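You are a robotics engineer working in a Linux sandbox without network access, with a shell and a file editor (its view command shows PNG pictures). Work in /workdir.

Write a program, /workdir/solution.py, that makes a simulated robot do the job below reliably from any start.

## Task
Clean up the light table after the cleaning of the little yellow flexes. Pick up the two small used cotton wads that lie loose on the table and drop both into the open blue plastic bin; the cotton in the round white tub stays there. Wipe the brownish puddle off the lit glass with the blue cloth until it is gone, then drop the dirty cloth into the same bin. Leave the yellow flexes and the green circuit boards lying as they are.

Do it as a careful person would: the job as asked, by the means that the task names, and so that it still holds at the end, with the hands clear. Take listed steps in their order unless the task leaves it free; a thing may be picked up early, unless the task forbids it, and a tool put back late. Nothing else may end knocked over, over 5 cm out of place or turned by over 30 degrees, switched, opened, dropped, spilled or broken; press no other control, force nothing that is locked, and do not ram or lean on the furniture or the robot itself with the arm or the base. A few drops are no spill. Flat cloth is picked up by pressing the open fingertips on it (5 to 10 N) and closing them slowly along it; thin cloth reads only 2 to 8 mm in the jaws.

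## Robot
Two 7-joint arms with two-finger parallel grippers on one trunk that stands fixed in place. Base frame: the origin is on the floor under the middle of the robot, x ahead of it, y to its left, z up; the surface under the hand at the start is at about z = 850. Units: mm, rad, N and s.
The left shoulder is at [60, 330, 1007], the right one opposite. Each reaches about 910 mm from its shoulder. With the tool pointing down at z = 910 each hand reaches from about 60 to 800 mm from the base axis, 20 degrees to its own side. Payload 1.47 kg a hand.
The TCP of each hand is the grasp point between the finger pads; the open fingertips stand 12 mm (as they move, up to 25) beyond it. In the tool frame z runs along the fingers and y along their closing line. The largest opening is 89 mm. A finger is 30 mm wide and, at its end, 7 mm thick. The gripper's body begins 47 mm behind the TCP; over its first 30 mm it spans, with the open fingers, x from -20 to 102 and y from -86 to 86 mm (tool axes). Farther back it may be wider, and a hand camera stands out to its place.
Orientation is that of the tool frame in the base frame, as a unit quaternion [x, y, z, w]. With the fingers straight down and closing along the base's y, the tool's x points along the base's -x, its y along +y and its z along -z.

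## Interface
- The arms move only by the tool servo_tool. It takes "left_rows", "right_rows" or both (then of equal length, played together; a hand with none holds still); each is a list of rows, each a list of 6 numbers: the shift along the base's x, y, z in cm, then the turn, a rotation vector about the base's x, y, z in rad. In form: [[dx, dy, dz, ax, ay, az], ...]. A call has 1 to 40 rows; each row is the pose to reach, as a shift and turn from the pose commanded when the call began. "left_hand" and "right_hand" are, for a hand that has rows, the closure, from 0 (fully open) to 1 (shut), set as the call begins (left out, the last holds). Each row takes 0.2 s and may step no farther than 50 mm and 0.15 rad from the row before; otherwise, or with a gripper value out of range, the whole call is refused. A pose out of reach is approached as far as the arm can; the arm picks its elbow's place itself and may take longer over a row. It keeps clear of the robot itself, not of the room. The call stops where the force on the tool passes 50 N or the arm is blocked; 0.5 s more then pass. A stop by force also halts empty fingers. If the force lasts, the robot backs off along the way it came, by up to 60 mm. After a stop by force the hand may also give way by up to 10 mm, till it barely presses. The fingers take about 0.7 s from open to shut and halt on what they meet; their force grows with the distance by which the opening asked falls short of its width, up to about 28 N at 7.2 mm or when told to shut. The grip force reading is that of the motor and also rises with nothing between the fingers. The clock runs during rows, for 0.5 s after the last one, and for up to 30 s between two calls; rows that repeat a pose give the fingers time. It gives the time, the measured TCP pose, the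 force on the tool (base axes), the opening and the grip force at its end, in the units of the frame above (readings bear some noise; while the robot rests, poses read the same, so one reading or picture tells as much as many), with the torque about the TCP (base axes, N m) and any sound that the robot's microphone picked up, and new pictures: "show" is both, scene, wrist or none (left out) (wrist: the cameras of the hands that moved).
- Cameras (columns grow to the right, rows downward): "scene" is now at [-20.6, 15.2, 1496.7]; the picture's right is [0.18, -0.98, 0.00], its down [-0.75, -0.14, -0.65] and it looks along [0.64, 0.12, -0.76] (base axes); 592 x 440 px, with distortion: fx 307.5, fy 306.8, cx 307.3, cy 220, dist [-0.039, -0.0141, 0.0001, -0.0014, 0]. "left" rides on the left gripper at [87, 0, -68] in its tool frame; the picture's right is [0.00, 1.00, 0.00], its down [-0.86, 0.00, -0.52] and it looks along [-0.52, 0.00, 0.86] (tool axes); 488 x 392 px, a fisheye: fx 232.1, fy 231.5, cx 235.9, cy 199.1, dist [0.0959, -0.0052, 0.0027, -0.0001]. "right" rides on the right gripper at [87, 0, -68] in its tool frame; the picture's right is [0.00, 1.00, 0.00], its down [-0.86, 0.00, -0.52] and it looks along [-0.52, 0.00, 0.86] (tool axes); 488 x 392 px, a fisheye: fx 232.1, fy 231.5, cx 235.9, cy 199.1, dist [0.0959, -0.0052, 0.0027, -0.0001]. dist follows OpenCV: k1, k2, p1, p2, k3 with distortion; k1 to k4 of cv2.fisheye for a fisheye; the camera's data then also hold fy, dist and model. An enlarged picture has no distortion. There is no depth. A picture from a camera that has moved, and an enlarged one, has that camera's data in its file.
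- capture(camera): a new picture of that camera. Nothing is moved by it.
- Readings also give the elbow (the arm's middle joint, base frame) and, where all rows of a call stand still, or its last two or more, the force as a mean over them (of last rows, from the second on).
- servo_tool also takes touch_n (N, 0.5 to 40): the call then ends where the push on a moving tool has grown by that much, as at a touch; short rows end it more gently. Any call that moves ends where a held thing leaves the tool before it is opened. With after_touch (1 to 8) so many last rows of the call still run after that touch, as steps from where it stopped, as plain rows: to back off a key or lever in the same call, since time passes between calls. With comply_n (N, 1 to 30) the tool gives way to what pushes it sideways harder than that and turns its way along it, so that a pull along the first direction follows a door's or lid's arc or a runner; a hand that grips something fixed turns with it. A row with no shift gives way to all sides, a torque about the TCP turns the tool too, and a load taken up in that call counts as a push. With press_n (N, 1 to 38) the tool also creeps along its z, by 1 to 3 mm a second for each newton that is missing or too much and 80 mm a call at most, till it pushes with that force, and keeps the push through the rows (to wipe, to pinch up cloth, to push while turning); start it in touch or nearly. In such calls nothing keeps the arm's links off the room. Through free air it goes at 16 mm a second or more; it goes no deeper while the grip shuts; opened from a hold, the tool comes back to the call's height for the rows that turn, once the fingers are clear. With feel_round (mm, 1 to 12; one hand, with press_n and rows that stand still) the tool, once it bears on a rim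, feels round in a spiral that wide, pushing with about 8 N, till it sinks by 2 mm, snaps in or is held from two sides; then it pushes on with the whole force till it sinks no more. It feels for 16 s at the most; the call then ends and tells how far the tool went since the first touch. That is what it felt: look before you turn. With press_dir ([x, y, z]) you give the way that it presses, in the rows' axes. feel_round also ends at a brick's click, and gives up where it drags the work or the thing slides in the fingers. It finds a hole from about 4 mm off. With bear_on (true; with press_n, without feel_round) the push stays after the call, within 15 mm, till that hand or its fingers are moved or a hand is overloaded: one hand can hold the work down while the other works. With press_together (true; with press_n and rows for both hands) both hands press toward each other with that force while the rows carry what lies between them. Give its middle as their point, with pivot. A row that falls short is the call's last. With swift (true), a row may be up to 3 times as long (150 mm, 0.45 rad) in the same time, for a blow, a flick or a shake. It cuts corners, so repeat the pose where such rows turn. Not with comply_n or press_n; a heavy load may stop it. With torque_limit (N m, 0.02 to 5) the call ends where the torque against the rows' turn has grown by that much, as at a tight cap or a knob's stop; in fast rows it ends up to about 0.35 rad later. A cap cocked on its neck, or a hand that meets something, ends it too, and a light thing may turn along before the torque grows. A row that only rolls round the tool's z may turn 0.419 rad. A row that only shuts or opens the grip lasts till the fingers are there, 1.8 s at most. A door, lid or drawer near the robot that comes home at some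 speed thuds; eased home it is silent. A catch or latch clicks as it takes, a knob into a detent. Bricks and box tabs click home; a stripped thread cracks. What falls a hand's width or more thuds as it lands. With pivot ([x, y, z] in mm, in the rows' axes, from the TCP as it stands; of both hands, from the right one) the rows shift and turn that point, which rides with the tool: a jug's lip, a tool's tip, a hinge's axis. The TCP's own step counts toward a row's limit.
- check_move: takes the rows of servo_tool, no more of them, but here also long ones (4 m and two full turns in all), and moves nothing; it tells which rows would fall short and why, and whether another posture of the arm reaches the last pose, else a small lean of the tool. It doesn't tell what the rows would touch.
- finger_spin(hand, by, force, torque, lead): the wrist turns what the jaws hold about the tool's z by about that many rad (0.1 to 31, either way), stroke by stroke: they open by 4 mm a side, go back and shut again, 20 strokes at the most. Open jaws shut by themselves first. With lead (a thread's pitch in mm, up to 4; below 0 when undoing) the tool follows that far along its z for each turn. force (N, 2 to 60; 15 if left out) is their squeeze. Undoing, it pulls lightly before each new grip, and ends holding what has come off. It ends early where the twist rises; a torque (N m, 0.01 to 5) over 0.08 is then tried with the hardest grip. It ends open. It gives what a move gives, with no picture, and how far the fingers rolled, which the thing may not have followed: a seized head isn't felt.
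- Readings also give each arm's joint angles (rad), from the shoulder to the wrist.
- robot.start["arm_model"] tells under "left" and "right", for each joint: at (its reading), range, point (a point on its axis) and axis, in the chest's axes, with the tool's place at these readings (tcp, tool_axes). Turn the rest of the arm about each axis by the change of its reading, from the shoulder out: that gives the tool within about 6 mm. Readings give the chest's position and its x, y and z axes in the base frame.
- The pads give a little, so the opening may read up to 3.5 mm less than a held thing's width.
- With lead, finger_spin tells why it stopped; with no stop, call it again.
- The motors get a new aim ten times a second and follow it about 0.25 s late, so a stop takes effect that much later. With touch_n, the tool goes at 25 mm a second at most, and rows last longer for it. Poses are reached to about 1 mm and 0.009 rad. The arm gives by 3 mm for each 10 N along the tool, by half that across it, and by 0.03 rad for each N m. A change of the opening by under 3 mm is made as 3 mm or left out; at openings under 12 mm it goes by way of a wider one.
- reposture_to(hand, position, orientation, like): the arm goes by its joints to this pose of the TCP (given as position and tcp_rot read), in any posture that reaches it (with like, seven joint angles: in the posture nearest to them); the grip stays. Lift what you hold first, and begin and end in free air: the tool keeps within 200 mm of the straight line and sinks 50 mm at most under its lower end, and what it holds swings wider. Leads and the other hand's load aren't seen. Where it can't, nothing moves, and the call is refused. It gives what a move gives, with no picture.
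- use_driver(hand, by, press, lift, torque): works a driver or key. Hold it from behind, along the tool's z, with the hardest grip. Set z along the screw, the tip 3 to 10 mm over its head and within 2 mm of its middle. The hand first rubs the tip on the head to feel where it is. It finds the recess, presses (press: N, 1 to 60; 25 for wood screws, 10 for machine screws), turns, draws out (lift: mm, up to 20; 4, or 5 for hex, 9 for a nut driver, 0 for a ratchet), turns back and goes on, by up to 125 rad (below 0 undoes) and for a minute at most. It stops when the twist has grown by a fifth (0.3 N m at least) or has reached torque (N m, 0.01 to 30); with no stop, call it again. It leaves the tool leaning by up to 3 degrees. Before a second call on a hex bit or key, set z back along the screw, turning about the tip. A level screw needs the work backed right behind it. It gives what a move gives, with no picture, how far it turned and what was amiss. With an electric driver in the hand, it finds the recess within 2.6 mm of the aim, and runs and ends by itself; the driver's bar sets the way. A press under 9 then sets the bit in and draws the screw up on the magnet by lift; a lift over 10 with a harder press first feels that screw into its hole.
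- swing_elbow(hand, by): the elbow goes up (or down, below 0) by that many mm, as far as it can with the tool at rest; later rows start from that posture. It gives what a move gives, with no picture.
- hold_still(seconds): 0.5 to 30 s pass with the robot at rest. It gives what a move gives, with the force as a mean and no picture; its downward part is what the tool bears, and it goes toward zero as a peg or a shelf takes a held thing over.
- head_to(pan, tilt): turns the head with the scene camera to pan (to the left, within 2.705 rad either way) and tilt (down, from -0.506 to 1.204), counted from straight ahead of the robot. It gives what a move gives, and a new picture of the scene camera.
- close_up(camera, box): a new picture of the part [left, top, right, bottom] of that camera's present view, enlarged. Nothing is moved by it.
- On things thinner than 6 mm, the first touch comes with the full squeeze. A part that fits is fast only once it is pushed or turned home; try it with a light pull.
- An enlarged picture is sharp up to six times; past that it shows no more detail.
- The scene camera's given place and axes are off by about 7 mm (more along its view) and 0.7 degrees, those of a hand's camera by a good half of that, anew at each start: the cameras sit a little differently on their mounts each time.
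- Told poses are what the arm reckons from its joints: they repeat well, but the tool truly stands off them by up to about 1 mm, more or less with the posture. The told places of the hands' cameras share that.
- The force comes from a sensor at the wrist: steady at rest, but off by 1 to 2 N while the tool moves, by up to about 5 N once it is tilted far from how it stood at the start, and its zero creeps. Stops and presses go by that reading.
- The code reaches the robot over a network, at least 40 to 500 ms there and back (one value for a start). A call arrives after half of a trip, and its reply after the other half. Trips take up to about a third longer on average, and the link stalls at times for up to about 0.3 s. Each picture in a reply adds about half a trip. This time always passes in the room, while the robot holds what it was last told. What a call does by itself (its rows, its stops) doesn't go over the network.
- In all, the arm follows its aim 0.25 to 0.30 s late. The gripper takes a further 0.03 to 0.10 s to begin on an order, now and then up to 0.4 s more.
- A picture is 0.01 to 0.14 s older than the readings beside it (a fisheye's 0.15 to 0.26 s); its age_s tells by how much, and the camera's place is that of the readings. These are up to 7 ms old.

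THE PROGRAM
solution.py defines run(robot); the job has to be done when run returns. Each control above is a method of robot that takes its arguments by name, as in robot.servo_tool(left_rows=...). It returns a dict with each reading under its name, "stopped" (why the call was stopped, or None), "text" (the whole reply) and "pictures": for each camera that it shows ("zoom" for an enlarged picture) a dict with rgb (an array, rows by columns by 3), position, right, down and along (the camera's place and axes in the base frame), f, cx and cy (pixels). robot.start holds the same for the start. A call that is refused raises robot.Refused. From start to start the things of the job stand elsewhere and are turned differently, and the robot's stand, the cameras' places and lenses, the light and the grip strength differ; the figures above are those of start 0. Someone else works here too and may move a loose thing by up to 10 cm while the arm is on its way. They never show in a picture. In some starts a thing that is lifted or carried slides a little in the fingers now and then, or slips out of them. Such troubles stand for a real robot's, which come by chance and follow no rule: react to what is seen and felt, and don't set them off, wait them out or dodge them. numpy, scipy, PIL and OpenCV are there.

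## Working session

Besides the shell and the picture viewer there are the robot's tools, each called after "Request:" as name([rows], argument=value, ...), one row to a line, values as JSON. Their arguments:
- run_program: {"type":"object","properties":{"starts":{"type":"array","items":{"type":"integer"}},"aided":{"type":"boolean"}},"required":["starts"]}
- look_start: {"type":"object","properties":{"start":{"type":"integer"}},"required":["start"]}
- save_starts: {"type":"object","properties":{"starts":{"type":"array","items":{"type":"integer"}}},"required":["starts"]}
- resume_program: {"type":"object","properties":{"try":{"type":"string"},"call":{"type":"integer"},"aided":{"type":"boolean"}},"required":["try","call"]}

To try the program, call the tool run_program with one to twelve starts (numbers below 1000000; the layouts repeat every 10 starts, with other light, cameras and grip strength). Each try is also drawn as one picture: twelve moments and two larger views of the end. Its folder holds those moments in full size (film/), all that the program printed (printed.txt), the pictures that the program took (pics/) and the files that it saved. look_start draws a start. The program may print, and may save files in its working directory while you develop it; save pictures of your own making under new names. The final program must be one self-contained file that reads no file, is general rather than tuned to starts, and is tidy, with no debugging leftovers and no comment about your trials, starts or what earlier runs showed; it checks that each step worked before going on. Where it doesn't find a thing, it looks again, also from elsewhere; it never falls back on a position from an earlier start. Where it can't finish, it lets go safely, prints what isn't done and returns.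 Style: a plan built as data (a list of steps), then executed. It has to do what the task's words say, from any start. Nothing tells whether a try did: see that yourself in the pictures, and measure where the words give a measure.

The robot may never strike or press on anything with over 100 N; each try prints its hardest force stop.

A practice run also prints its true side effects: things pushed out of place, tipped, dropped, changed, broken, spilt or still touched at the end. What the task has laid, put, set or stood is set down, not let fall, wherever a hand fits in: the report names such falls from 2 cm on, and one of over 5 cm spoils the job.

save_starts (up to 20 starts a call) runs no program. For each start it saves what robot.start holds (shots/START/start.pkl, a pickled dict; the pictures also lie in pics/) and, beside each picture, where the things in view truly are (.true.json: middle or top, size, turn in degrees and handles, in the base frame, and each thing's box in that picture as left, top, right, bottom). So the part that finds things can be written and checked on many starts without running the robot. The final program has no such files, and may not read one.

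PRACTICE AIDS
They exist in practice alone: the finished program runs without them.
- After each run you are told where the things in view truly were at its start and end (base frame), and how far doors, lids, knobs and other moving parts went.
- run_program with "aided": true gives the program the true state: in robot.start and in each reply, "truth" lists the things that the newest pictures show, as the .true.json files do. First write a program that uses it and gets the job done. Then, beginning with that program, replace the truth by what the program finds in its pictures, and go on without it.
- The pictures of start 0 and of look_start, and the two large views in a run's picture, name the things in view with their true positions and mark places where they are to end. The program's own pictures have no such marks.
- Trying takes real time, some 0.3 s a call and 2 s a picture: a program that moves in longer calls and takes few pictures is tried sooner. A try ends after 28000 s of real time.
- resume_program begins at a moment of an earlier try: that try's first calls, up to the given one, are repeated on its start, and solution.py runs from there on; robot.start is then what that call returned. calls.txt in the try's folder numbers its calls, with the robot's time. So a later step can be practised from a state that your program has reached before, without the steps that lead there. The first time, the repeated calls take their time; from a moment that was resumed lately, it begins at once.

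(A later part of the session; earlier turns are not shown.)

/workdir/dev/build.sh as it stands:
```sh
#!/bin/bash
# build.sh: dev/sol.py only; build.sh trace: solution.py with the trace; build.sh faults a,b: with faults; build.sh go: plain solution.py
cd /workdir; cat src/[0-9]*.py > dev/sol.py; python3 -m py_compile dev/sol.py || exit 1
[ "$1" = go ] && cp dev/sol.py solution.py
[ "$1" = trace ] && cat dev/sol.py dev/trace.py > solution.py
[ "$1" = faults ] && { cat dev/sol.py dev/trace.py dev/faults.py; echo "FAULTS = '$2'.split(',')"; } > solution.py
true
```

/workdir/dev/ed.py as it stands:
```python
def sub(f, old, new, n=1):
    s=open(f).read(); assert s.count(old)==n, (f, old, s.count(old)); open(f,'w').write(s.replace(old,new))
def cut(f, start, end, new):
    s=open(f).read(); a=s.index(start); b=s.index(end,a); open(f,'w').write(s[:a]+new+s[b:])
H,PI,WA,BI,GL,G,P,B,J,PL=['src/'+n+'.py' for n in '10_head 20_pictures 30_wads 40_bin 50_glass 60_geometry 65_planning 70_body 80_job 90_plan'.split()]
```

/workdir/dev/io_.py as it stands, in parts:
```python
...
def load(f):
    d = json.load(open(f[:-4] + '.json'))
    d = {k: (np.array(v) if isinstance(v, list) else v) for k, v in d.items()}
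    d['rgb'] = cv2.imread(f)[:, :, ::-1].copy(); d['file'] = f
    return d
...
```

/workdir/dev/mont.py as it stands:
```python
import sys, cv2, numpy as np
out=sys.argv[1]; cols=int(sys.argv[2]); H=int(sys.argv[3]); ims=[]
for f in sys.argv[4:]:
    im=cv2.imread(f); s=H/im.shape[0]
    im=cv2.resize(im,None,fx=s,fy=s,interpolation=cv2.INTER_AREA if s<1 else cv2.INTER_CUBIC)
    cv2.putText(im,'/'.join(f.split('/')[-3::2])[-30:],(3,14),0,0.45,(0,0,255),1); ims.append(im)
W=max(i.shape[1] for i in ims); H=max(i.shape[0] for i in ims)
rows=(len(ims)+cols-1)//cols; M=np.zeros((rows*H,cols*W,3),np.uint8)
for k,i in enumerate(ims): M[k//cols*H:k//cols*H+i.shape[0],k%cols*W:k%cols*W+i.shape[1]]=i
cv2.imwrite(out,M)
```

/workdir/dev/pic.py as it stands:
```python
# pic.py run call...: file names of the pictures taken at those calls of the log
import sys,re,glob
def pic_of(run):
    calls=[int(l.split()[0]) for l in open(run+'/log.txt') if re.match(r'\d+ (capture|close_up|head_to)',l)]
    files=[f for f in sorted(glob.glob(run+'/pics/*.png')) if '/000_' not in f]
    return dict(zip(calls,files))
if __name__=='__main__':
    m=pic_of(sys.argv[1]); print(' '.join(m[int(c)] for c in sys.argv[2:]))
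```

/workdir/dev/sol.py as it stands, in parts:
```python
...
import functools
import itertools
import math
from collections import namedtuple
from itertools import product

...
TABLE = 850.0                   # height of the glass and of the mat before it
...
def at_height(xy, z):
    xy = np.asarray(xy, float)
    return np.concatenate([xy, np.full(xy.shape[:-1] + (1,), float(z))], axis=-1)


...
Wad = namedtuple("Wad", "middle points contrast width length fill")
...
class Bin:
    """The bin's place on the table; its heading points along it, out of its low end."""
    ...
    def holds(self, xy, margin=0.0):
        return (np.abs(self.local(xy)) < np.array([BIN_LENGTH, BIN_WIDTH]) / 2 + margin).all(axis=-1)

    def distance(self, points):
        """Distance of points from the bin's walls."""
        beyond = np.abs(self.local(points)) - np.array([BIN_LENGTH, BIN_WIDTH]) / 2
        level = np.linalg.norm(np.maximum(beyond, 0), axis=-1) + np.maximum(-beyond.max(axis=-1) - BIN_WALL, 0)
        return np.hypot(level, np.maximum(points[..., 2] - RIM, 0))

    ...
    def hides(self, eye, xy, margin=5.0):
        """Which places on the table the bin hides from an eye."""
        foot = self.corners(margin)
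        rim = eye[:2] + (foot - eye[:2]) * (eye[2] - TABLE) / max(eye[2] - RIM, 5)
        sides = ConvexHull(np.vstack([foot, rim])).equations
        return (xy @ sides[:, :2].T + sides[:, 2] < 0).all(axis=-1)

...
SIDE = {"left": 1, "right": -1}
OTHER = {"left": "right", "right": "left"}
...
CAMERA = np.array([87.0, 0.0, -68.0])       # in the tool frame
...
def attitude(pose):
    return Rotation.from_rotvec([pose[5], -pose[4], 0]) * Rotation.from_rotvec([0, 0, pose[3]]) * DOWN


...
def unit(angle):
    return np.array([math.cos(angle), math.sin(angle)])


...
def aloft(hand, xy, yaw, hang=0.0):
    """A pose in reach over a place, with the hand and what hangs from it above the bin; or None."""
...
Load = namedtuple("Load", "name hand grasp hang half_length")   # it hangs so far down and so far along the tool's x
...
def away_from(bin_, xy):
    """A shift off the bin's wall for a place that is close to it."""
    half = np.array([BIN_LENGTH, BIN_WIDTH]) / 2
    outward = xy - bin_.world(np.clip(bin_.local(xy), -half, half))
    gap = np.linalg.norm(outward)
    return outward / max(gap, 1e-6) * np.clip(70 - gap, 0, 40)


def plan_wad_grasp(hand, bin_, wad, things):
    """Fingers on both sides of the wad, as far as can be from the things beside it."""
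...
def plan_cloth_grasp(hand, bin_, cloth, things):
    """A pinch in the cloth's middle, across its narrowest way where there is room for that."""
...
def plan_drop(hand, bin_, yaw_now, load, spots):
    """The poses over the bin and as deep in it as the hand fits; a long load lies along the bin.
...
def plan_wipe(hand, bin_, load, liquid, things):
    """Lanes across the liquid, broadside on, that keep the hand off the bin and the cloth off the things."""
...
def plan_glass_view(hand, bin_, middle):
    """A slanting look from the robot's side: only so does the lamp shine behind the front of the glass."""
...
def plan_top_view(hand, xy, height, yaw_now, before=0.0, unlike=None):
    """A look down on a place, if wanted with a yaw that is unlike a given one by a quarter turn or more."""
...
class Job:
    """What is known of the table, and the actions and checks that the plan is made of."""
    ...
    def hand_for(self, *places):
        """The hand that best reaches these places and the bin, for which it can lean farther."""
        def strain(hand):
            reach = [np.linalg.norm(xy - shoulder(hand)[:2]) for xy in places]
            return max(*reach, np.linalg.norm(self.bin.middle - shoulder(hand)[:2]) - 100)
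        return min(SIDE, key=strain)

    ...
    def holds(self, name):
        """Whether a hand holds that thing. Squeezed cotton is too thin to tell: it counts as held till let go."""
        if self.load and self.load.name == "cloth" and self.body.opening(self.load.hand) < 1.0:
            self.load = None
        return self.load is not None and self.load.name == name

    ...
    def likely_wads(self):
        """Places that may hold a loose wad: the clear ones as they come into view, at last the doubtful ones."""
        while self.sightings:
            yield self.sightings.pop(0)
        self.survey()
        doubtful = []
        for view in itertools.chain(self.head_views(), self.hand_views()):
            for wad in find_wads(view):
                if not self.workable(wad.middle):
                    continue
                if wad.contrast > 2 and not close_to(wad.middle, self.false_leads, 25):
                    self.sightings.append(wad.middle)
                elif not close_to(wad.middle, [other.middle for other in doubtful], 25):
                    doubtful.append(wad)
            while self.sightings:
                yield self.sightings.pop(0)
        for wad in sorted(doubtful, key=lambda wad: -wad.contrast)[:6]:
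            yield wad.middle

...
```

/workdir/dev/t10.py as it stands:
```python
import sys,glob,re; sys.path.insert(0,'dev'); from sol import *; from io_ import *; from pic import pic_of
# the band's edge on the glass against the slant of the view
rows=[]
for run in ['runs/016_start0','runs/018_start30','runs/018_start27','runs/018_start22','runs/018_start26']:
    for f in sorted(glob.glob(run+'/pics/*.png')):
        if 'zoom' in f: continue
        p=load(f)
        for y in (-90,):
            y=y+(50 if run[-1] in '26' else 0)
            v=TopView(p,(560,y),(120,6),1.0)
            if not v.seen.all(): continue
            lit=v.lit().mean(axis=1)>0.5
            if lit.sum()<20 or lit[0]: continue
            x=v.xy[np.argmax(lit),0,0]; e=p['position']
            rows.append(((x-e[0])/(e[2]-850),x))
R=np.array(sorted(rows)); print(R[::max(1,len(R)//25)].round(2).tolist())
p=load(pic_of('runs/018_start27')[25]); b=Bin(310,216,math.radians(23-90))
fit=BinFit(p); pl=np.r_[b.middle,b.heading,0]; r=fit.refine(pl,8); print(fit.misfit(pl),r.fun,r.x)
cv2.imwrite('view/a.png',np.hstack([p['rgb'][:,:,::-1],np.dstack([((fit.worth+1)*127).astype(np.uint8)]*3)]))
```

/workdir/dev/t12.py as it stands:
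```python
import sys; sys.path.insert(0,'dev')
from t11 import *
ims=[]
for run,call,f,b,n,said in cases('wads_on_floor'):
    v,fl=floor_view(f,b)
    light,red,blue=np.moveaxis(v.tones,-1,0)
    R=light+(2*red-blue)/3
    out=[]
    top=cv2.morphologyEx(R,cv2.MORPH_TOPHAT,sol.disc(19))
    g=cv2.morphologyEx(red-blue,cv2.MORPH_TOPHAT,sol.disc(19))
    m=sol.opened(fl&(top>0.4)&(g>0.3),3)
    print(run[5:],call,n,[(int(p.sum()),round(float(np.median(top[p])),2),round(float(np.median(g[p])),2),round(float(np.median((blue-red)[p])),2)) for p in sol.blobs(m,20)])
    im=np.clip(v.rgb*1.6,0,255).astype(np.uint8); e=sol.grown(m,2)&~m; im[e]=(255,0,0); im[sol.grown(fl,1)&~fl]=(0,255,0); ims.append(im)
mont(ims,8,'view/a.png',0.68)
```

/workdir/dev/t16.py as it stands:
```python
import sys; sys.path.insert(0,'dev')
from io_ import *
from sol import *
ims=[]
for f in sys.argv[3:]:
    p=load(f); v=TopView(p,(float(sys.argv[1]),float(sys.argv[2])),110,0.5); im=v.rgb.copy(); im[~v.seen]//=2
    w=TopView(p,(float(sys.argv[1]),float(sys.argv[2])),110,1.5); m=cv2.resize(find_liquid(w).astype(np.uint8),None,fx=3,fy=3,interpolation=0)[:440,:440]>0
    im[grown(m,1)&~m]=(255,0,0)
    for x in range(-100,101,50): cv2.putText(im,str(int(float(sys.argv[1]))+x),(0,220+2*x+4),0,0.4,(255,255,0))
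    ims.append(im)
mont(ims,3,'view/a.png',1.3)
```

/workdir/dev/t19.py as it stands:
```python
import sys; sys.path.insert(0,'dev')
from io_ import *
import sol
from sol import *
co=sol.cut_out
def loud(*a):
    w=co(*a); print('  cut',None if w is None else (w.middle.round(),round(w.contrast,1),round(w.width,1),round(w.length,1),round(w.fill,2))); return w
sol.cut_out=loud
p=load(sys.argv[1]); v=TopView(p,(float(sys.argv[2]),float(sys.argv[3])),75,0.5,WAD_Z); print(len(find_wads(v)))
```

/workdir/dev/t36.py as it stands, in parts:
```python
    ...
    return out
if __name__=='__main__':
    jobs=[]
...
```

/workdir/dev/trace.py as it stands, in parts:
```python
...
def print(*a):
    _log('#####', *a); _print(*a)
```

Request:
run_program(starts=[60,62,63,67,68], aided=true)

```text
start 60: the program ran to its end; ended at 660 s after 316 calls; force stops 0; side effects: none; picture: runs/029_start60/film.png
truly, at the start (base frame, mm): used cotton wad middle [530.0, -161.0, 853.0]; parts bin middle [332.0, 150.0, 912.0], turned 96.0 degrees; cotton wad middle [608.0, 160.0, 854.0]; microfibre cloth middle [343.0, -202.0, 851.0], its own corners [[266.0, -128.0, 851.0], [270.0, -275.0, 851.0], [417.0, -275.0, 851.0], [413.0, -128.0, 851.0]], 100% lying open
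truly, at the end (base frame, mm): used cotton wad middle [356.0, 130.0, 857.0]; parts bin middle [332.0, 150.0, 912.0], turned 96.0 degrees; cotton wad middle [297.0, 163.0, 859.0]; microfibre cloth middle [328.0, 153.0, 867.0], its own corners [[409.0, 136.0, 855.0], [375.0, 155.0, 858.0], [265.0, 181.0, 855.0], [283.0, 130.0, 858.0]], 35% lying open; driver flex middle [499.0, 564.0, 850.0], turned -18.0 degrees; middle of the flex middle [512.0, 560.0, 850.0], turned to 0.0 degrees (shut 0.0, open 80.0); curled end of the flex middle [539.0, -375.0, 856.0], turned to 1.3 degrees (shut 0.0, open 80.0); curled end of the flex middle [524.0, 556.0, 852.0], turned to 1.3 degrees (shut 0.0, open 80.0); middle of the flex middle [540.0, -362.0, 854.0], turned to 0.0 degrees (shut 0.0, open 80.0); driver flex middle [541.0, -349.0, 854.0], turned -94.0 degrees; clear flex box middle [555.0, -360.0, 864.0], turned -90.0 degrees; curled end of the flex middle [573.0, -373.0, 856.0], turned to 1.3 degrees (shut 0.0, open 80.0); middle of the flex middle [572.0, -360.0, 854.0], turned to 0.0 degrees (shut 0.0, open 80.0)
truly, parts that move: middle of the flex turns from 0 (shut) to 80 (open) degrees: 0 at the start, 0 to 0 on the way, 0 at the end; curled end of the flex turns from 0 (shut) to 80 (open) degrees: 1.3 at the start, 1.3 to 1.3 on the way, 1.3 at the end; middle of the flex turns from 0 (shut) to 80 (open) degrees: 0 at the start, 0 to 0 on the way, 0 at the end; curled end of the flex turns from 0 (shut) to 80 (open) degrees: 1.3 at the start, 1.3 to 1.3 on the way, 1.3 at the end; curled end of the flex turns from 0 (shut) to 80 (open) degrees: 1.3 at the start, 1.3 to 1.3 on the way, 1.3 at the end; curled end of the flex turns from 0 (shut) to 80 (open) degrees: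 1.3 at the start, 1.3 to 1.3 on the way, 1.3 at the end; middle of the flex turns from 0 (shut) to 80 (open) degrees: 0 at the start, 0 to 0 on the way, 0 at the end; curled end of the flex turns from 0 (shut) to 80 (open) degrees: 1.3 at the start, 1.3 to 1.3 on the way, 1.3 at the end
Done: the bin is found.
Setback: what was to be picked up does not show between the fingers.
Setback: the bin is not where it was.
Setback: the wad is not to be seen in the bin.
Done: the first cotton wad is in the bin.
Done: the second cotton wad is in the bin.
Setback: the cloth is not in the fingers.
Setback: the cloth is not in the fingers.
Done: the puddle is wiped off the glass.
Done: the cloth is in the bin.
Done: the hands are clear.

start 62: the program ran to its end; ended at 624 s after 340 calls; force stops 0; side effects: none; picture: runs/029_start62/film.png
truly, at the start (base frame, mm): used cotton wad middle [530.0, -111.0, 853.0]; parts bin middle [341.0, 223.0, 912.0], turned 129.0 degrees; cotton wad middle [608.0, 210.0, 854.0]; microfibre cloth middle [343.0, -152.0, 851.0], its own corners [[266.0, -78.0, 851.0], [270.0, -225.0, 851.0], [417.0, -225.0, 851.0], [413.0, -78.0, 851.0]], 100% lying open; curled end of the flex middle [539.0, -325.0, 856.0], turned to 1.3 degrees (shut 0.0, open 80.0); clear flex box middle [555.0, -310.0, 864.0], turned -90.0 degrees; curled end of the flex middle [573.0, -323.0, 856.0], turned to 1.3 degrees (shut 0.0, open 80.0); middle of the flex middle [572.0, -310.0, 854.0], turned to 0.0 degrees (shut 0.0, open 80.0); driver flex middle [571.0, -297.0, 854.0], turned -87.0 degrees
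truly, at the end (base frame, mm): used cotton wad middle [370.0, 250.0, 859.0]; parts bin middle [341.0, 223.0, 912.0], turned 129.0 degrees; cotton wad middle [316.0, 214.0, 859.0]; microfibre cloth middle [326.0, 207.0, 867.0], its own corners [[281.0, 202.0, 855.0], [342.0, 165.0, 864.0], [338.0, 251.0, 855.0], [351.0, 219.0, 856.0]], 27% lying open; curled end of the flex middle [539.0, -325.0, 856.0], turned to 1.3 degrees (shut 0.0, open 80.0); curled end of the flex middle [524.0, 606.0, 852.0], turned to 1.3 degrees (shut 0.0, open 80.0); middle of the flex middle [540.0, -312.0, 854.0], turned to 0.0 degrees (shut 0.0, open 80.0); driver flex middle [541.0, -299.0, 854.0], turned -94.0 degrees; clear flex box middle [555.0, -310.0, 864.0], turned -90.0 degrees
truly, parts that move: curled end of the flex turns from 0 (shut) to 80 (open) degrees: 1.3 at the start, 1.3 to 1.3 on the way, 1.3 at the end; curled end of the flex turns from 0 (shut) to 80 (open) degrees: 1.3 at the start, 1.3 to 1.3 on the way, 1.3 at the end; middle of the flex turns from 0 (shut) to 80 (open) degrees: 0 at the start, 0 to 0 on the way, 0 at the end; middle of the flex turns from 0 (shut) to 80 (open) degrees: 0 at the start, 0 to 0 on the way, 0 at the end; curled end of the flex turns from 0 (shut) to 80 (open) degrees: 1.3 at the start, 1.3 to 1.3 on the way, 1.3 at the end; middle of the flex turns from 0 (shut) to 80 (open) degrees: 0 at the start, 0 to 0 on the way, 0 at the end; curled end of the flex turns from 0 (shut) to 80 (open) degrees: 1.3 at the start, 1.3 to 1.3 on the way, 1.3 at the end; curled end of the flex turns from 0 (shut) to 80 (open) degrees: 1.3 at the start, 1.3 to 1.3 on the way, 1.3 at the end
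Done: the bin is found.
Setback: what was to be picked up does not show between the fingers.
Setback: the bin is not where it was.
Setback: the wad is not to be seen in the bin.
Done: the first cotton wad is in the bin.
Done: the second cotton wad is in the bin.
Setback: the cloth is not in the fingers.
Done: the puddle is wiped off the glass.
Setback: what was to be picked up does not show between the fingers.
Done: the cloth is in the bin.
Done: the hands are clear.

start 63: the program ran to its end; ended at 466 s after 211 calls; force stops 0; side effects: none; picture: runs/029_start63/film.png
truly, at the start (base frame, mm): used cotton wad middle [530.0, -111.0, 853.0]; parts bin middle [380.0, 60.0, 912.0], turned 11.0 degrees; cotton wad middle [608.0, 210.0, 854.0]; microfibre cloth middle [343.0, -152.0, 851.0], its own corners [[266.0, -78.0, 851.0], [270.0, -225.0, 851.0], [417.0, -225.0, 851.0], [413.0, -78.0, 851.0]], 100% lying open; driver flex middle [541.0, -299.0, 854.0], turned -94.0 degrees; middle of the flex middle [540.0, -312.0, 854.0], turned to 0.0 degrees (shut 0.0, open 80.0); clear flex box middle [555.0, -310.0, 864.0], turned -90.0 degrees; curled end of the flex middle [539.0, -325.0, 856.0], turned to 1.3 degrees (shut 0.0, open 80.0); driver flex middle [571.0, -297.0, 854.0], turned -87.0 degrees; middle of the flex middle [572.0, -310.0, 854.0], turned to 0.0 degrees (shut 0.0, open 80.0); curled end of the flex middle [573.0, -323.0, 856.0], turned to 1.3 degrees (shut 0.0, open 80.0)
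truly, at the end (base frame, mm): used cotton wad middle [432.0, 29.0, 857.0]; parts bin middle [380.0, 60.0, 912.0], turned 11.0 degrees; cotton wad middle [383.0, 18.0, 859.0]; microfibre cloth middle [372.0, 83.0, 874.0], its own corners [[373.0, 70.0, 855.0], [388.0, 52.0, 855.0], [392.0, 44.0, 864.0], [370.0, 123.0, 855.0]], 22% lying open; curled end of the flex middle [539.0, -325.0, 856.0], turned to 1.3 degrees (shut 0.0, open 80.0); middle of the flex middle [540.0, -312.0, 854.0], turned to 0.0 degrees (shut 0.0, open 80.0); curled end of the flex middle [525.0, 606.0, 852.0], turned to 1.3 degrees (shut 0.0, open 80.0); driver flex middle [541.0, -299.0, 854.0], turned -94.0 degrees; clear flex box middle [555.0, -310.0, 864.0], turned -90.0 degrees
truly, parts that move: middle of the flex turns from 0 (shut) to 80 (open) degrees: 0 at the start, 0 to 0 on the way, 0 at the end; curled end of the flex turns from 0 (shut) to 80 (open) degrees: 1.3 at the start, 1.3 to 1.3 on the way, 1.3 at the end; middle of the flex turns from 0 (shut) to 80 (open) degrees: 0 at the start, 0 to 0 on the way, 0 at the end; curled end of the flex turns from 0 (shut) to 80 (open) degrees: 1.3 at the start, 1.3 to 1.3 on the way, 1.3 at the end; middle of the flex turns from 0 (shut) to 80 (open) degrees: 0 at the start, 0 to 0 on the way, 0 at the end; curled end of the flex turns from 0 (shut) to 80 (open) degrees: 1.3 at the start, 1.3 to 1.3 on the way, 1.3 at the end; middle of the flex turns from 0 (shut) to 80 (open) degrees: 0 at the start, 0 to 0 on the way, 0 at the end; curled end of the flex turns from 0 (shut) to 80 (open) degrees: 1.3 at the start, 1.3 to 1.3 on the way, 1.3 at the end
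Done: the bin is found.
Setback: what was to be picked up does not show between the fingers.
Setback: what was to be picked up does not show between the fingers.
Done: the first cotton wad is in the bin.
Done: the second cotton wad is in the bin.
Setback: the cloth is not in the fingers.
Done: the puddle is wiped off the glass.
Done: the cloth is in the bin.
Done: the hands are clear.

start 67: the program ran to its end; ended at 829 s after 516 calls; force stops 0; side effects: none; picture: runs/029_start67/film.png
truly, at the start (base frame, mm): used cotton wad middle [530.0, -161.0, 853.0]; parts bin middle [308.0, 215.0, 912.0], turned 23.0 degrees; cotton wad middle [608.0, 160.0, 854.0]; microfibre cloth middle [343.0, -202.0, 851.0], its own corners [[266.0, -128.0, 851.0], [270.0, -275.0, 851.0], [417.0, -275.0, 851.0], [413.0, -128.0, 851.0]], 100% lying open; curled end of the flex middle [539.0, -375.0, 856.0], turned to 1.3 degrees (shut 0.0, open 80.0); driver flex middle [541.0, -349.0, 854.0], turned -94.0 degrees; middle of the flex middle [540.0, -362.0, 854.0], turned to 0.0 degrees (shut 0.0, open 80.0); clear flex box middle [555.0, -360.0, 864.0], turned -90.0 degrees; driver flex middle [571.0, -347.0, 854.0], turned -87.0 degrees; middle of the flex middle [572.0, -360.0, 854.0], turned to 0.0 degrees (shut 0.0, open 80.0); curled end of the flex middle [573.0, -373.0, 856.0], turned to 1.3 degrees (shut 0.0, open 80.0)
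truly, at the end (base frame, mm): used cotton wad middle [335.0, 198.0, 857.0]; parts bin middle [308.0, 215.0, 912.0], turned 23.0 degrees; cotton wad middle [287.0, 226.0, 858.0]; microfibre cloth middle [408.0, 158.0, 940.0], its own corners [[385.0, 87.0, 909.0], [440.0, 123.0, 892.0], [399.0, 218.0, 898.0], [392.0, 197.0, 952.0]], 25% lying open; driver flex middle [499.0, 564.0, 850.0], turned -18.0 degrees; middle of the flex middle [512.0, 560.0, 850.0], turned to 0.0 degrees (shut 0.0, open 80.0); curled end of the flex middle [539.0, -375.0, 856.0], turned to 1.3 degrees (shut 0.0, open 80.0); curled end of the flex middle [524.0, 556.0, 852.0], turned to 1.3 degrees (shut 0.0, open 80.0); middle of the flex middle [540.0, -362.0, 854.0], turned to 0.0 degrees (shut 0.0, open 80.0); driver flex middle [541.0, -349.0, 854.0], turned -94.0 degrees; clear flex box middle [555.0, -360.0, 864.0], turned -90.0 degrees; curled end of the flex middle [573.0, -373.0, 856.0], turned to 1.3 degrees (shut 0.0, open 80.0); middle of the flex middle [572.0, -360.0, 854.0], turned to 0.0 degrees (shut 0.0, open 80.0)
truly, parts that move: curled end of the flex turns from 0 (shut) to 80 (open) degrees: 1.3 at the start, 1.3 to 1.3 on the way, 1.3 at the end; middle of the flex turns from 0 (shut) to 80 (open) degrees: 0 at the start, 0 to 0 on the way, 0 at the end; middle of the flex turns from 0 (shut) to 80 (open) degrees: 0 at the start, 0 to 0 on the way, 0 at the end; curled end of the flex turns from 0 (shut) to 80 (open) degrees: 1.3 at the start, 1.3 to 1.3 on the way, 1.3 at the end; middle of the flex turns from 0 (shut) to 80 (open) degrees: 0 at the start, 0 to 0 on the way, 0 at the end; curled end of the flex turns from 0 (shut) to 80 (open) degrees: 1.3 at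 the start, 1.3 to 1.3 on the way, 1.3 at the end; middle of the flex turns from 0 (shut) to 80 (open) degrees: 0 at the start, 0 to 0 on the way, 0 at the end; middle of the flex turns from 0 (shut) to 80 (open) degrees: 0 at the start, 0 to 0 on the way, 0 at the end
Done: the bin is found.
Setback: the wad is not to be seen in the bin.
Setback: what was to be picked up does not show between the fingers.
Done: the first cotton wad is in the bin.
Done: the second cotton wad is in the bin.
Setback: the cloth is not in the fingers.
Done: the puddle is wiped off the glass.
Setback: the cloth is not in view.
Setback: the cloth is not in view.
Setback: the cloth is not in view.
Setback: the cloth is not in view.
Setback: the cloth is not in view.
Setback: the cloth is not in view.
NOT done: the cloth is in the bin.
Done: the hands are clear.

start 68: the program ran to its end; ended at 617 s after 290 calls; force stops 0; side effects: none; picture: runs/029_start68/film.png
truly, at the start (base frame, mm): used cotton wad middle [530.0, -211.0, 853.0]; parts bin middle [262.0, 62.0, 912.0], turned 8.0 degrees; cotton wad middle [608.0, 110.0, 854.0]; microfibre cloth middle [343.0, -252.0, 851.0], its own corners [[266.0, -178.0, 851.0], [270.0, -325.0, 851.0], [417.0, -325.0, 851.0], [413.0, -178.0, 851.0]], 100% lying open
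truly, at the end (base frame, mm): used cotton wad middle [291.0, 38.0, 857.0]; parts bin middle [262.0, 62.0, 912.0], turned 8.0 degrees; cotton wad middle [235.0, 115.0, 858.0]; microfibre cloth middle [263.0, 73.0, 863.0], its own corners [[235.0, -5.0, 857.0], [312.0, 41.0, 856.0], [280.0, 99.0, 855.0], [213.0, 122.0, 860.0]], 43% lying open; driver flex middle [499.0, 514.0, 850.0], turned -18.0 degrees; middle of the flex middle [512.0, 510.0, 850.0], turned to 0.0 degrees (shut 0.0, open 80.0); curled end of the flex middle [525.0, 506.0, 852.0], turned to 1.3 degrees (shut 0.0, open 80.0); curled end of the flex middle [539.0, -425.0, 856.0], turned to 1.3 degrees (shut 0.0, open 80.0); middle of the flex middle [540.0, -412.0, 854.0], turned to 0.0 degrees (shut 0.0, open 80.0); driver flex middle [541.0, -399.0, 854.0], turned -94.0 degrees; clear flex box middle [555.0, -410.0, 864.0], turned -90.0 degrees; curled end of the flex middle [573.0, -423.0, 856.0], turned to 1.3 degrees (shut 0.0, open 80.0); middle of the flex middle [572.0, -410.0, 854.0], turned to 0.0 degrees (shut 0.0, open 80.0); notched circuit board middle [564.0, 522.0, 851.0], turned -79.0 degrees; driver flex middle [571.0, -397.0, 854.0], turned -87.0 degrees
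truly, parts that move: middle of the flex turns from 0 (shut) to 80 (open) degrees: 0 at the start, 0 to 0 on the way, 0 at the end; curled end of the flex turns from 0 (shut) to 80 (open) degrees: 1.3 at the start, 1.3 to 1.3 on the way, 1.3 at the end; middle of the flex turns from 0 (shut) to 80 (open) degrees: 0 at the start, 0 to 0 on the way, 0 at the end; curled end of the flex turns from 0 (shut) to 80 (open) degrees: 1.3 at the start, 1.3 to 1.3 on the way, 1.3 at the end; curled end of the flex turns from 0 (shut) to 80 (open) degrees: 1.3 at the start, 1.3 to 1.3 on the way, 1.3 at the end; curled end of the flex turns from 0 (shut) to 80 (open) degrees: 1.3 at the start, 1.3 to 1.3 on the way, 1.3 at the end; middle of the flex turns from 0 (shut) to 80 (open) degrees: 0 at the start, 0 to 0 on the way, 0 at the end; middle of the flex turns from 0 (shut) to 80 (open) degrees: 0 at the start, 0 to 0 on the way, 0 at the end
Done: the bin is found.
Setback: the bin is not where it was.
Setback: the wad is not to be seen in the bin.
Setback: what was to be picked up does not show between the fingers.
Done: the first cotton wad is in the bin.
Done: the second cotton wad is in the bin.
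Setback: the cloth is not in the fingers.
Setback: the cloth is not in the fingers.
Done: the puddle is wiped off the glass.
Done: the cloth is in the bin.
Done: the hands are clear.
```

```bash
cd /workdir && for f in dev/t8.py dev/t9.py dev/t10.py dev/t12.py dev/t13.py dev/t14.py dev/t16.py dev/t19.py; do echo "$f: $(head -n 1 $f | cut -c1-110)"; done; grep -l "plan_wipe" dev/t*.py; W=150 dev/lg.sh runs/029_start67 | grep -A22 "FAULT cloth slips$" | cut -c1-150; grep -n "cloth_over_rim\|cloth_on_floor" -B3 runs/029_start67/log.txt | head -n 12 | cut -c1-120
```

```text
dev/t8.py: import re,glob,math,numpy as np,sys
dev/t9.py: import sys,time; sys.path.insert(0,'dev'); from sol import *
dev/t10.py: import sys,glob,re; sys.path.insert(0,'dev'); from sol import *; from io_ import *; from pic import pic_of
dev/t12.py: import sys; sys.path.insert(0,'dev')
dev/t13.py: # pictures of the bin taken with the cloth in the hand
dev/t14.py: import sys; sys.path.insert(0,'dev')
dev/t16.py: import sys; sys.path.insert(0,'dev')
dev/t19.py: import sys; sys.path.insert(0,'dev')
dev/t17.py
dev/t34.py
dev/trace.py
!!!!! FAULT cloth slips
208 t=406.6 servo left n=4 {'left_hand': 0.55} p=[ 418.  157. 1080.] [ 1.57  0.   -0.  ] F=[0.3, 0.0, 0.2] w=40.3 gf=0.1 el=1302  
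209 t=408.4 servo left n=4 {'left_hand': 1.0} p=[ 418.  157. 1080.] [ 1.57  0.   -0.  ] F=[0.3, -0.1, 0.2] w=0.0 gf=19.3 el=1302  
210 t=410.4 servo left n=7 {} p=[ 330.  260. 1082.] [ 1.57 -0.    0.  ] F=[0.1, 0.0, -0.4] w=0.0 gf=19.3 el=1267  
211 t=414.4 servo right n=17 {} p=[ 411.  -34. 1088.] [-0.52  0.47  0.16] F=[0.2, 0.4, 0.6] w=0.0 gf=21.3 el=1293  
212 t=415.3 swing right n=0 {} p=[ 411.  -34. 1088.] [-0.52  0.47  0.16] F=[0.2, 0.6, 0.5] w=0.0 gf=21.4 el=1293  
   > inspect_glass None (0.1s)
##### Done: the puddle is wiped off the glass.
214 t=417.3 servo left n=6 {} p=[ 289.  450. 1190.] [2. 0. 0.] F=[-0.1, -0.2, 0.3] w=0.0 gf=19.4 el=1273  
215 t=421.3 servo right n=17 {} p=[ 290. -450. 1190.] [-2.   -0.01  0.  ] F=[0.3, -0.3, -0.7] w=0.0 gf=22.0 el=1274  
216 head_to {'pan': 0.0, 'tilt': 0.85}
   > find_bin Bin([307.3 222.2], 382) (0.4s)
217 t=425.2 servo left n=9 {} p=[ 298.  237. 1167.] [ 2.09 -0.   -0.  ] F=[0.1, 0.3, 0.2] w=0.0 gf=19.2 el=1262  
   > find_bin Bin([310.1 215.1], 383) (0.5s)
   > cloth_on_floor False (0.0s)
221 t=427.8 servo left n=6 {} p=[ 290.  451. 1190.] [2. 0. 0.] F=[0.0, 0.0, 0.3] w=0.0 gf=19.0 el=1272  
222 head_to {'pan': 0.0, 'tilt': 0.85}
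   > find_bin Bin([307.5 220.7], 382) (0.5s)
   > find_cloths [] (0.0s)
223 t=431.4 servo left n=6 {} p=[ 392.  311. 1102.] [ 2.09 -0.   -0.  ] F=[0.2, -0.2, 0.0] w=0.0 gf=18.5 el=1290  
   > find_cloths [] (0.0s)
225 t=433.6 servo left n=7 {} p=[ 346.  115. 1103.] [ 2.1 -0.  -0. ] F=[0.3, 0.0, -0.1] w=0.0 gf=19.1 el=1290  
226 t=434.7 swing left n=0 {} p=[ 346.  116. 1102.] [ 2.1 -0.  -0. ] F=[0.2, 0.0, -0.1] w=0.0 gf=18.8 el=1295  
356-   > find_bin Bin([310.1 215.1], 383) (0.5s)
357-219 capture {'camera': 'left'}
358-220 close_up {'camera': 'left', 'box': [188, 30, 294, 179]}
359:   > cloth_on_floor False (0.0s)
--
432-   > find_bin Bin([310.2 214.8], 383) (0.4s)
433-270 capture {'camera': 'left'}
434-271 close_up {'camera': 'left', 'box': [187, 29, 294, 178]}
435:   > cloth_on_floor False (0.0s)
--
506-   > find_bin Bin([310.3 215.3], 383) (0.4s)
507-319 capture {'camera': 'left'}
```

```bash
cd /workdir && cat dev/t9.py; python3 dev/mont.py view/a.png 4 380 $(python3 dev/pic.py runs/029_start67 216 219 220 224)
```

```text
import sys,time; sys.path.insert(0,'dev'); from sol import *
def wad_at(xy,ang):
    g=np.array(list(product(np.arange(-14,14,.5),repeat=2))); g=g[(g[:,0]/13.5)**2+(g[:,1]/9.5)**2<1]
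    return Wad(np.array(xy,float),xy+g@np.array([unit(ang),unit(ang+math.pi/2)]),5,19,27,.7)
b=Bin(572,355,math.radians(129))
for xy in [(666,250),(662,252),(659,255),(656,260),(672,243),(680,232)]:
    t=time.time()
    try:
        g=plan_wad_grasp('left',b,wad_at(xy,.5),np.zeros((0,2)))
        l=g.touch[4:]; y=g.touch[3]
        print(xy,'wall',(-b.local(np.array(xy))[0]-117.5).round(1),g.touch.round(2),'along %.2f across %.2f'%(l@unit(y),l@unit(y+math.pi/2)),'room %.1f'%bin_room(b,[g.touch],g.opening),g.hover.round(2),'%.1fs'%(time.time()-t))
    except Setback as e: print(xy,e,time.time()-t)
for sh in (0,3,6):
  for a in (0.055,0.11,0.165,0.22,0.275):
    y=b.heading+math.pi; xy=np.array([666,250])+sh*unit(y)
    p=on_table(xy,y,-a*unit(y),42); d=b.distance(hand_points(p,42)); k=np.argsort(d)
    hs=hand_shape(42); seen=[]
    for i in k[:60]:
        key=(round(hs[i][0]),round(hs[i][2]))
        if key not in [s[0] for s in seen]: seen.append((key,round(d[i],1)))
    print(sh,a,seen[:5])
```

View /workdir/view/a.png

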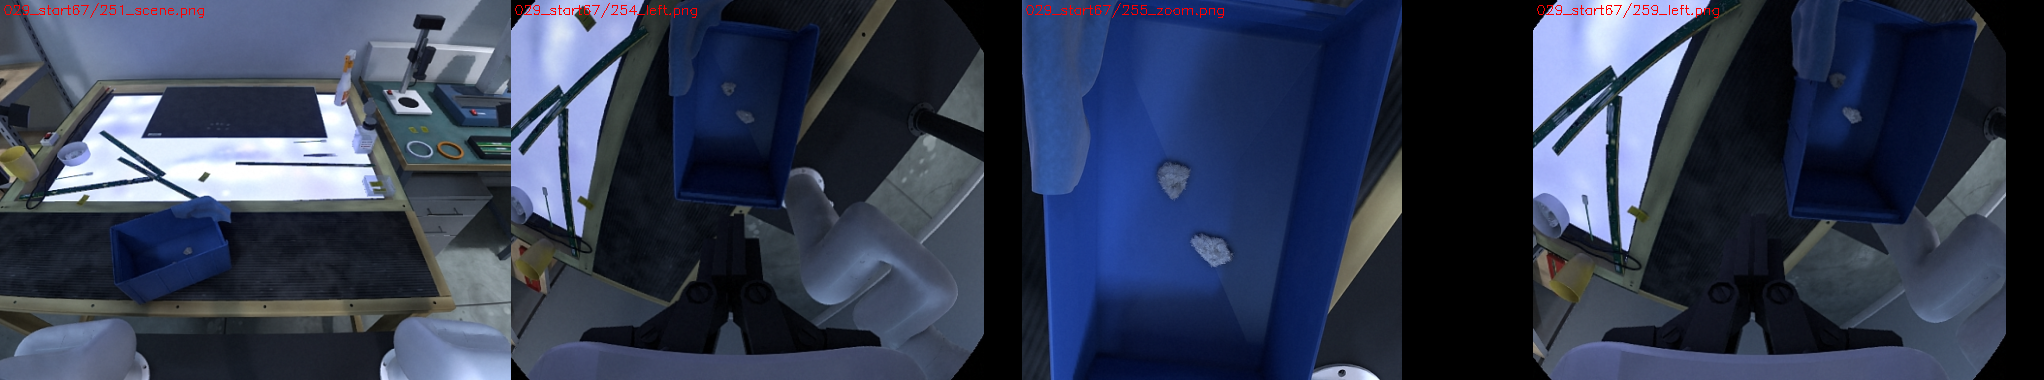

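```bash
cd /workdir && cat > dev/t37.py <<'E'
# the planners on random layouts
import sys,time,collections; sys.path.insert(0,'dev'); from sol import *
from multiprocessing import Pool
def patch(xy,ang,a,b,step,oval):
    g=np.array(list(product(np.arange(-a,a,step),np.arange(-b,b,step))))
    if oval: g=g[(g[:,0]/a)**2+(g[:,1]/b)**2<1]
    return xy+g@np.array([unit(ang),unit(ang+math.pi/2)])
def one(seed):
    r=np.random.default_rng(seed)
    while True:
        off=np.array([0,r.choice([-100,-50,0,50,100,150])])
        b=Bin(*(np.array([r.uniform(240,640),r.uniform(-120,380)])+off),r.uniform(0,6.28))
        jig=lambda: r.uniform(0,100)*unit(r.uniform(0,6.28))*(r.random()<0.5)
        wads=[patch(np.array(xy)+off+jig(),r.uniform(0,3),13,10,1,True) for xy in((530,-161),(608,160))]
        cloth=patch(np.array([343,-202])+off+jig(),r.uniform(0,3),73,73,3,False); puddle=patch(np.array([558,5])+off,0,45,38,1.5,True)
        if not any(b.holds(p,12).any() for p in wads+[cloth,puddle]): break
    job=Job.__new__(Job); job.bin=b; none=np.zeros((0,2)); fails=[]
    def tr(name,f):
        try: return f()
        except Setback as e: fails.append((name,str(e)))
    h=job.hand_for(b.middle); tr('binview',lambda:plan_top_view(h,b.middle,385,2*SIDE[h],before=62))
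    for k,w in enumerate(wads):
        m=w.mean(0); h=job.hand_for(m); wad=Wad(m,w,5,20,26,.7)
        p=tr('wadview',lambda:plan_top_view(h,m,250,2*SIDE[h]))
        if p is not None:
            p2=tr('wadview2',lambda:plan_top_view(h,m,250,p[3],unlike=p[3]))
        tr('binview-w',lambda:plan_top_view(h,b.middle,385,2*SIDE[h],before=62))
        g=tr('wadgrasp%d'%k,lambda:plan_wad_grasp(h,b,wad,none))
        if g: tr('waddrop',lambda:plan_drop(h,b,g.hover[3],Load('wad',h,g,0,0),(25,45,5) if k else (-50,-30,-10)))
    pm=puddle.mean(0); h=job.hand_for(pm); tr('glass',lambda:plan_glass_view(h,b,pm))
    h=job.hand_for(cloth.mean(0),pm); tr('clothview',lambda:plan_top_view(h,cloth.mean(0),300,2*SIDE[h],before=60))
    g=tr('clothgrasp',lambda:plan_cloth_grasp(h,b,cloth,none))
    if g:
        o=cloth-g.touch[:2]; load=Load('cloth',h,g,10+np.linalg.norm(o,axis=1).max()*.8,np.abs(o@unit(g.touch[3])).max())
        s=tr('wipe',lambda:plan_wipe(h,b,load,puddle,none))
        if s is not None:
            first=(s[0]+s[-1])/2
            if aloft(h,first[:2]+away_from(b,first[:2]),first[3],load.hang) is None: fails.append(('carry',''))
            loc=np.array([p[:2] for p in s]); 
        pose=tr('glass2',lambda:plan_glass_view(OTHER[h],b,pm))
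        if pose is not None:
            eye=pose[:3]+attitude(pose).apply(CAMERA); hid=b.hides(eye,puddle).mean()
            if hid>0.05: fails.append(('hidden %.2f'%hid,''))
        tr('clothdrop',lambda:plan_drop(h,b,0,load,(-8,-25,15)))
    gap=lambda p: round(float(b.distance(at_height(p,TABLE)).min()))
    return seed,off[1],b.middle.round(),round(math.degrees(b.heading)),[gap(p) for p in wads+[cloth,puddle]],fails
if __name__=='__main__':
    R=Pool(2).map(one,range(int(sys.argv[1])))
    print(sum(bool(r[-1]) for r in R),'of',len(R),collections.Counter(f[0].split()[0] for r in R for f in r[-1]))
    for r in R:
        if r[-1]: print(*r[:-1],[f[0] for f in r[-1]])
E
time python3 dev/t37.py 300 | head -70
```

```text
0 of 300 Counter()
real	3m36.721s
user	6m57.012s
sys	0m0.336s
```

```bash
cd /workdir && cat > dev/e41.py <<'E'
import sys; sys.path.insert(0,'dev')
from ed import *
sub(H,"import itertools\n","")
sub(H,"from itertools import product","from itertools import chain, product")
sub(J,"itertools.chain(","chain(",3)
E
python3 dev/e41.py; dev/build.sh trace; cat > dev/unused.py <<'E'
import ast,re,collections
src=open('/workdir/dev/sol.py').read(); t=ast.parse(src)
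names=[n.name for n in ast.walk(t) if isinstance(n,(ast.FunctionDef,ast.ClassDef))]+[x.id for n in t.body if isinstance(n,ast.Assign) for tg in n.targets for x in ast.walk(tg) if isinstance(x,ast.Name)]+[a.asname or a.name for n in t.body if isinstance(n,(ast.Import,ast.ImportFrom)) for a in n.names]
names+=[n.attr for n in ast.walk(t) if isinstance(n,ast.Attribute) and isinstance(n.ctx,ast.Store)]
print([n for n in set(names) if len(re.findall(r'\b'+n+r'\b',src))<2])
for f in ast.walk(t):
    if isinstance(f,ast.FunctionDef):
        st={n.id for n in ast.walk(f) if isinstance(n,ast.Name) and isinstance(n.ctx,ast.Store)}|{a.arg for a in f.args.args}
        ld={n.id for n in ast.walk(f) if isinstance(n,ast.Name) and isinstance(n.ctx,ast.Load)}
        if st-ld-{'_','self'}: print(f.name,st-ld-{'_','self'})
E
python3 dev/unused.py
```

```text
['run']
```

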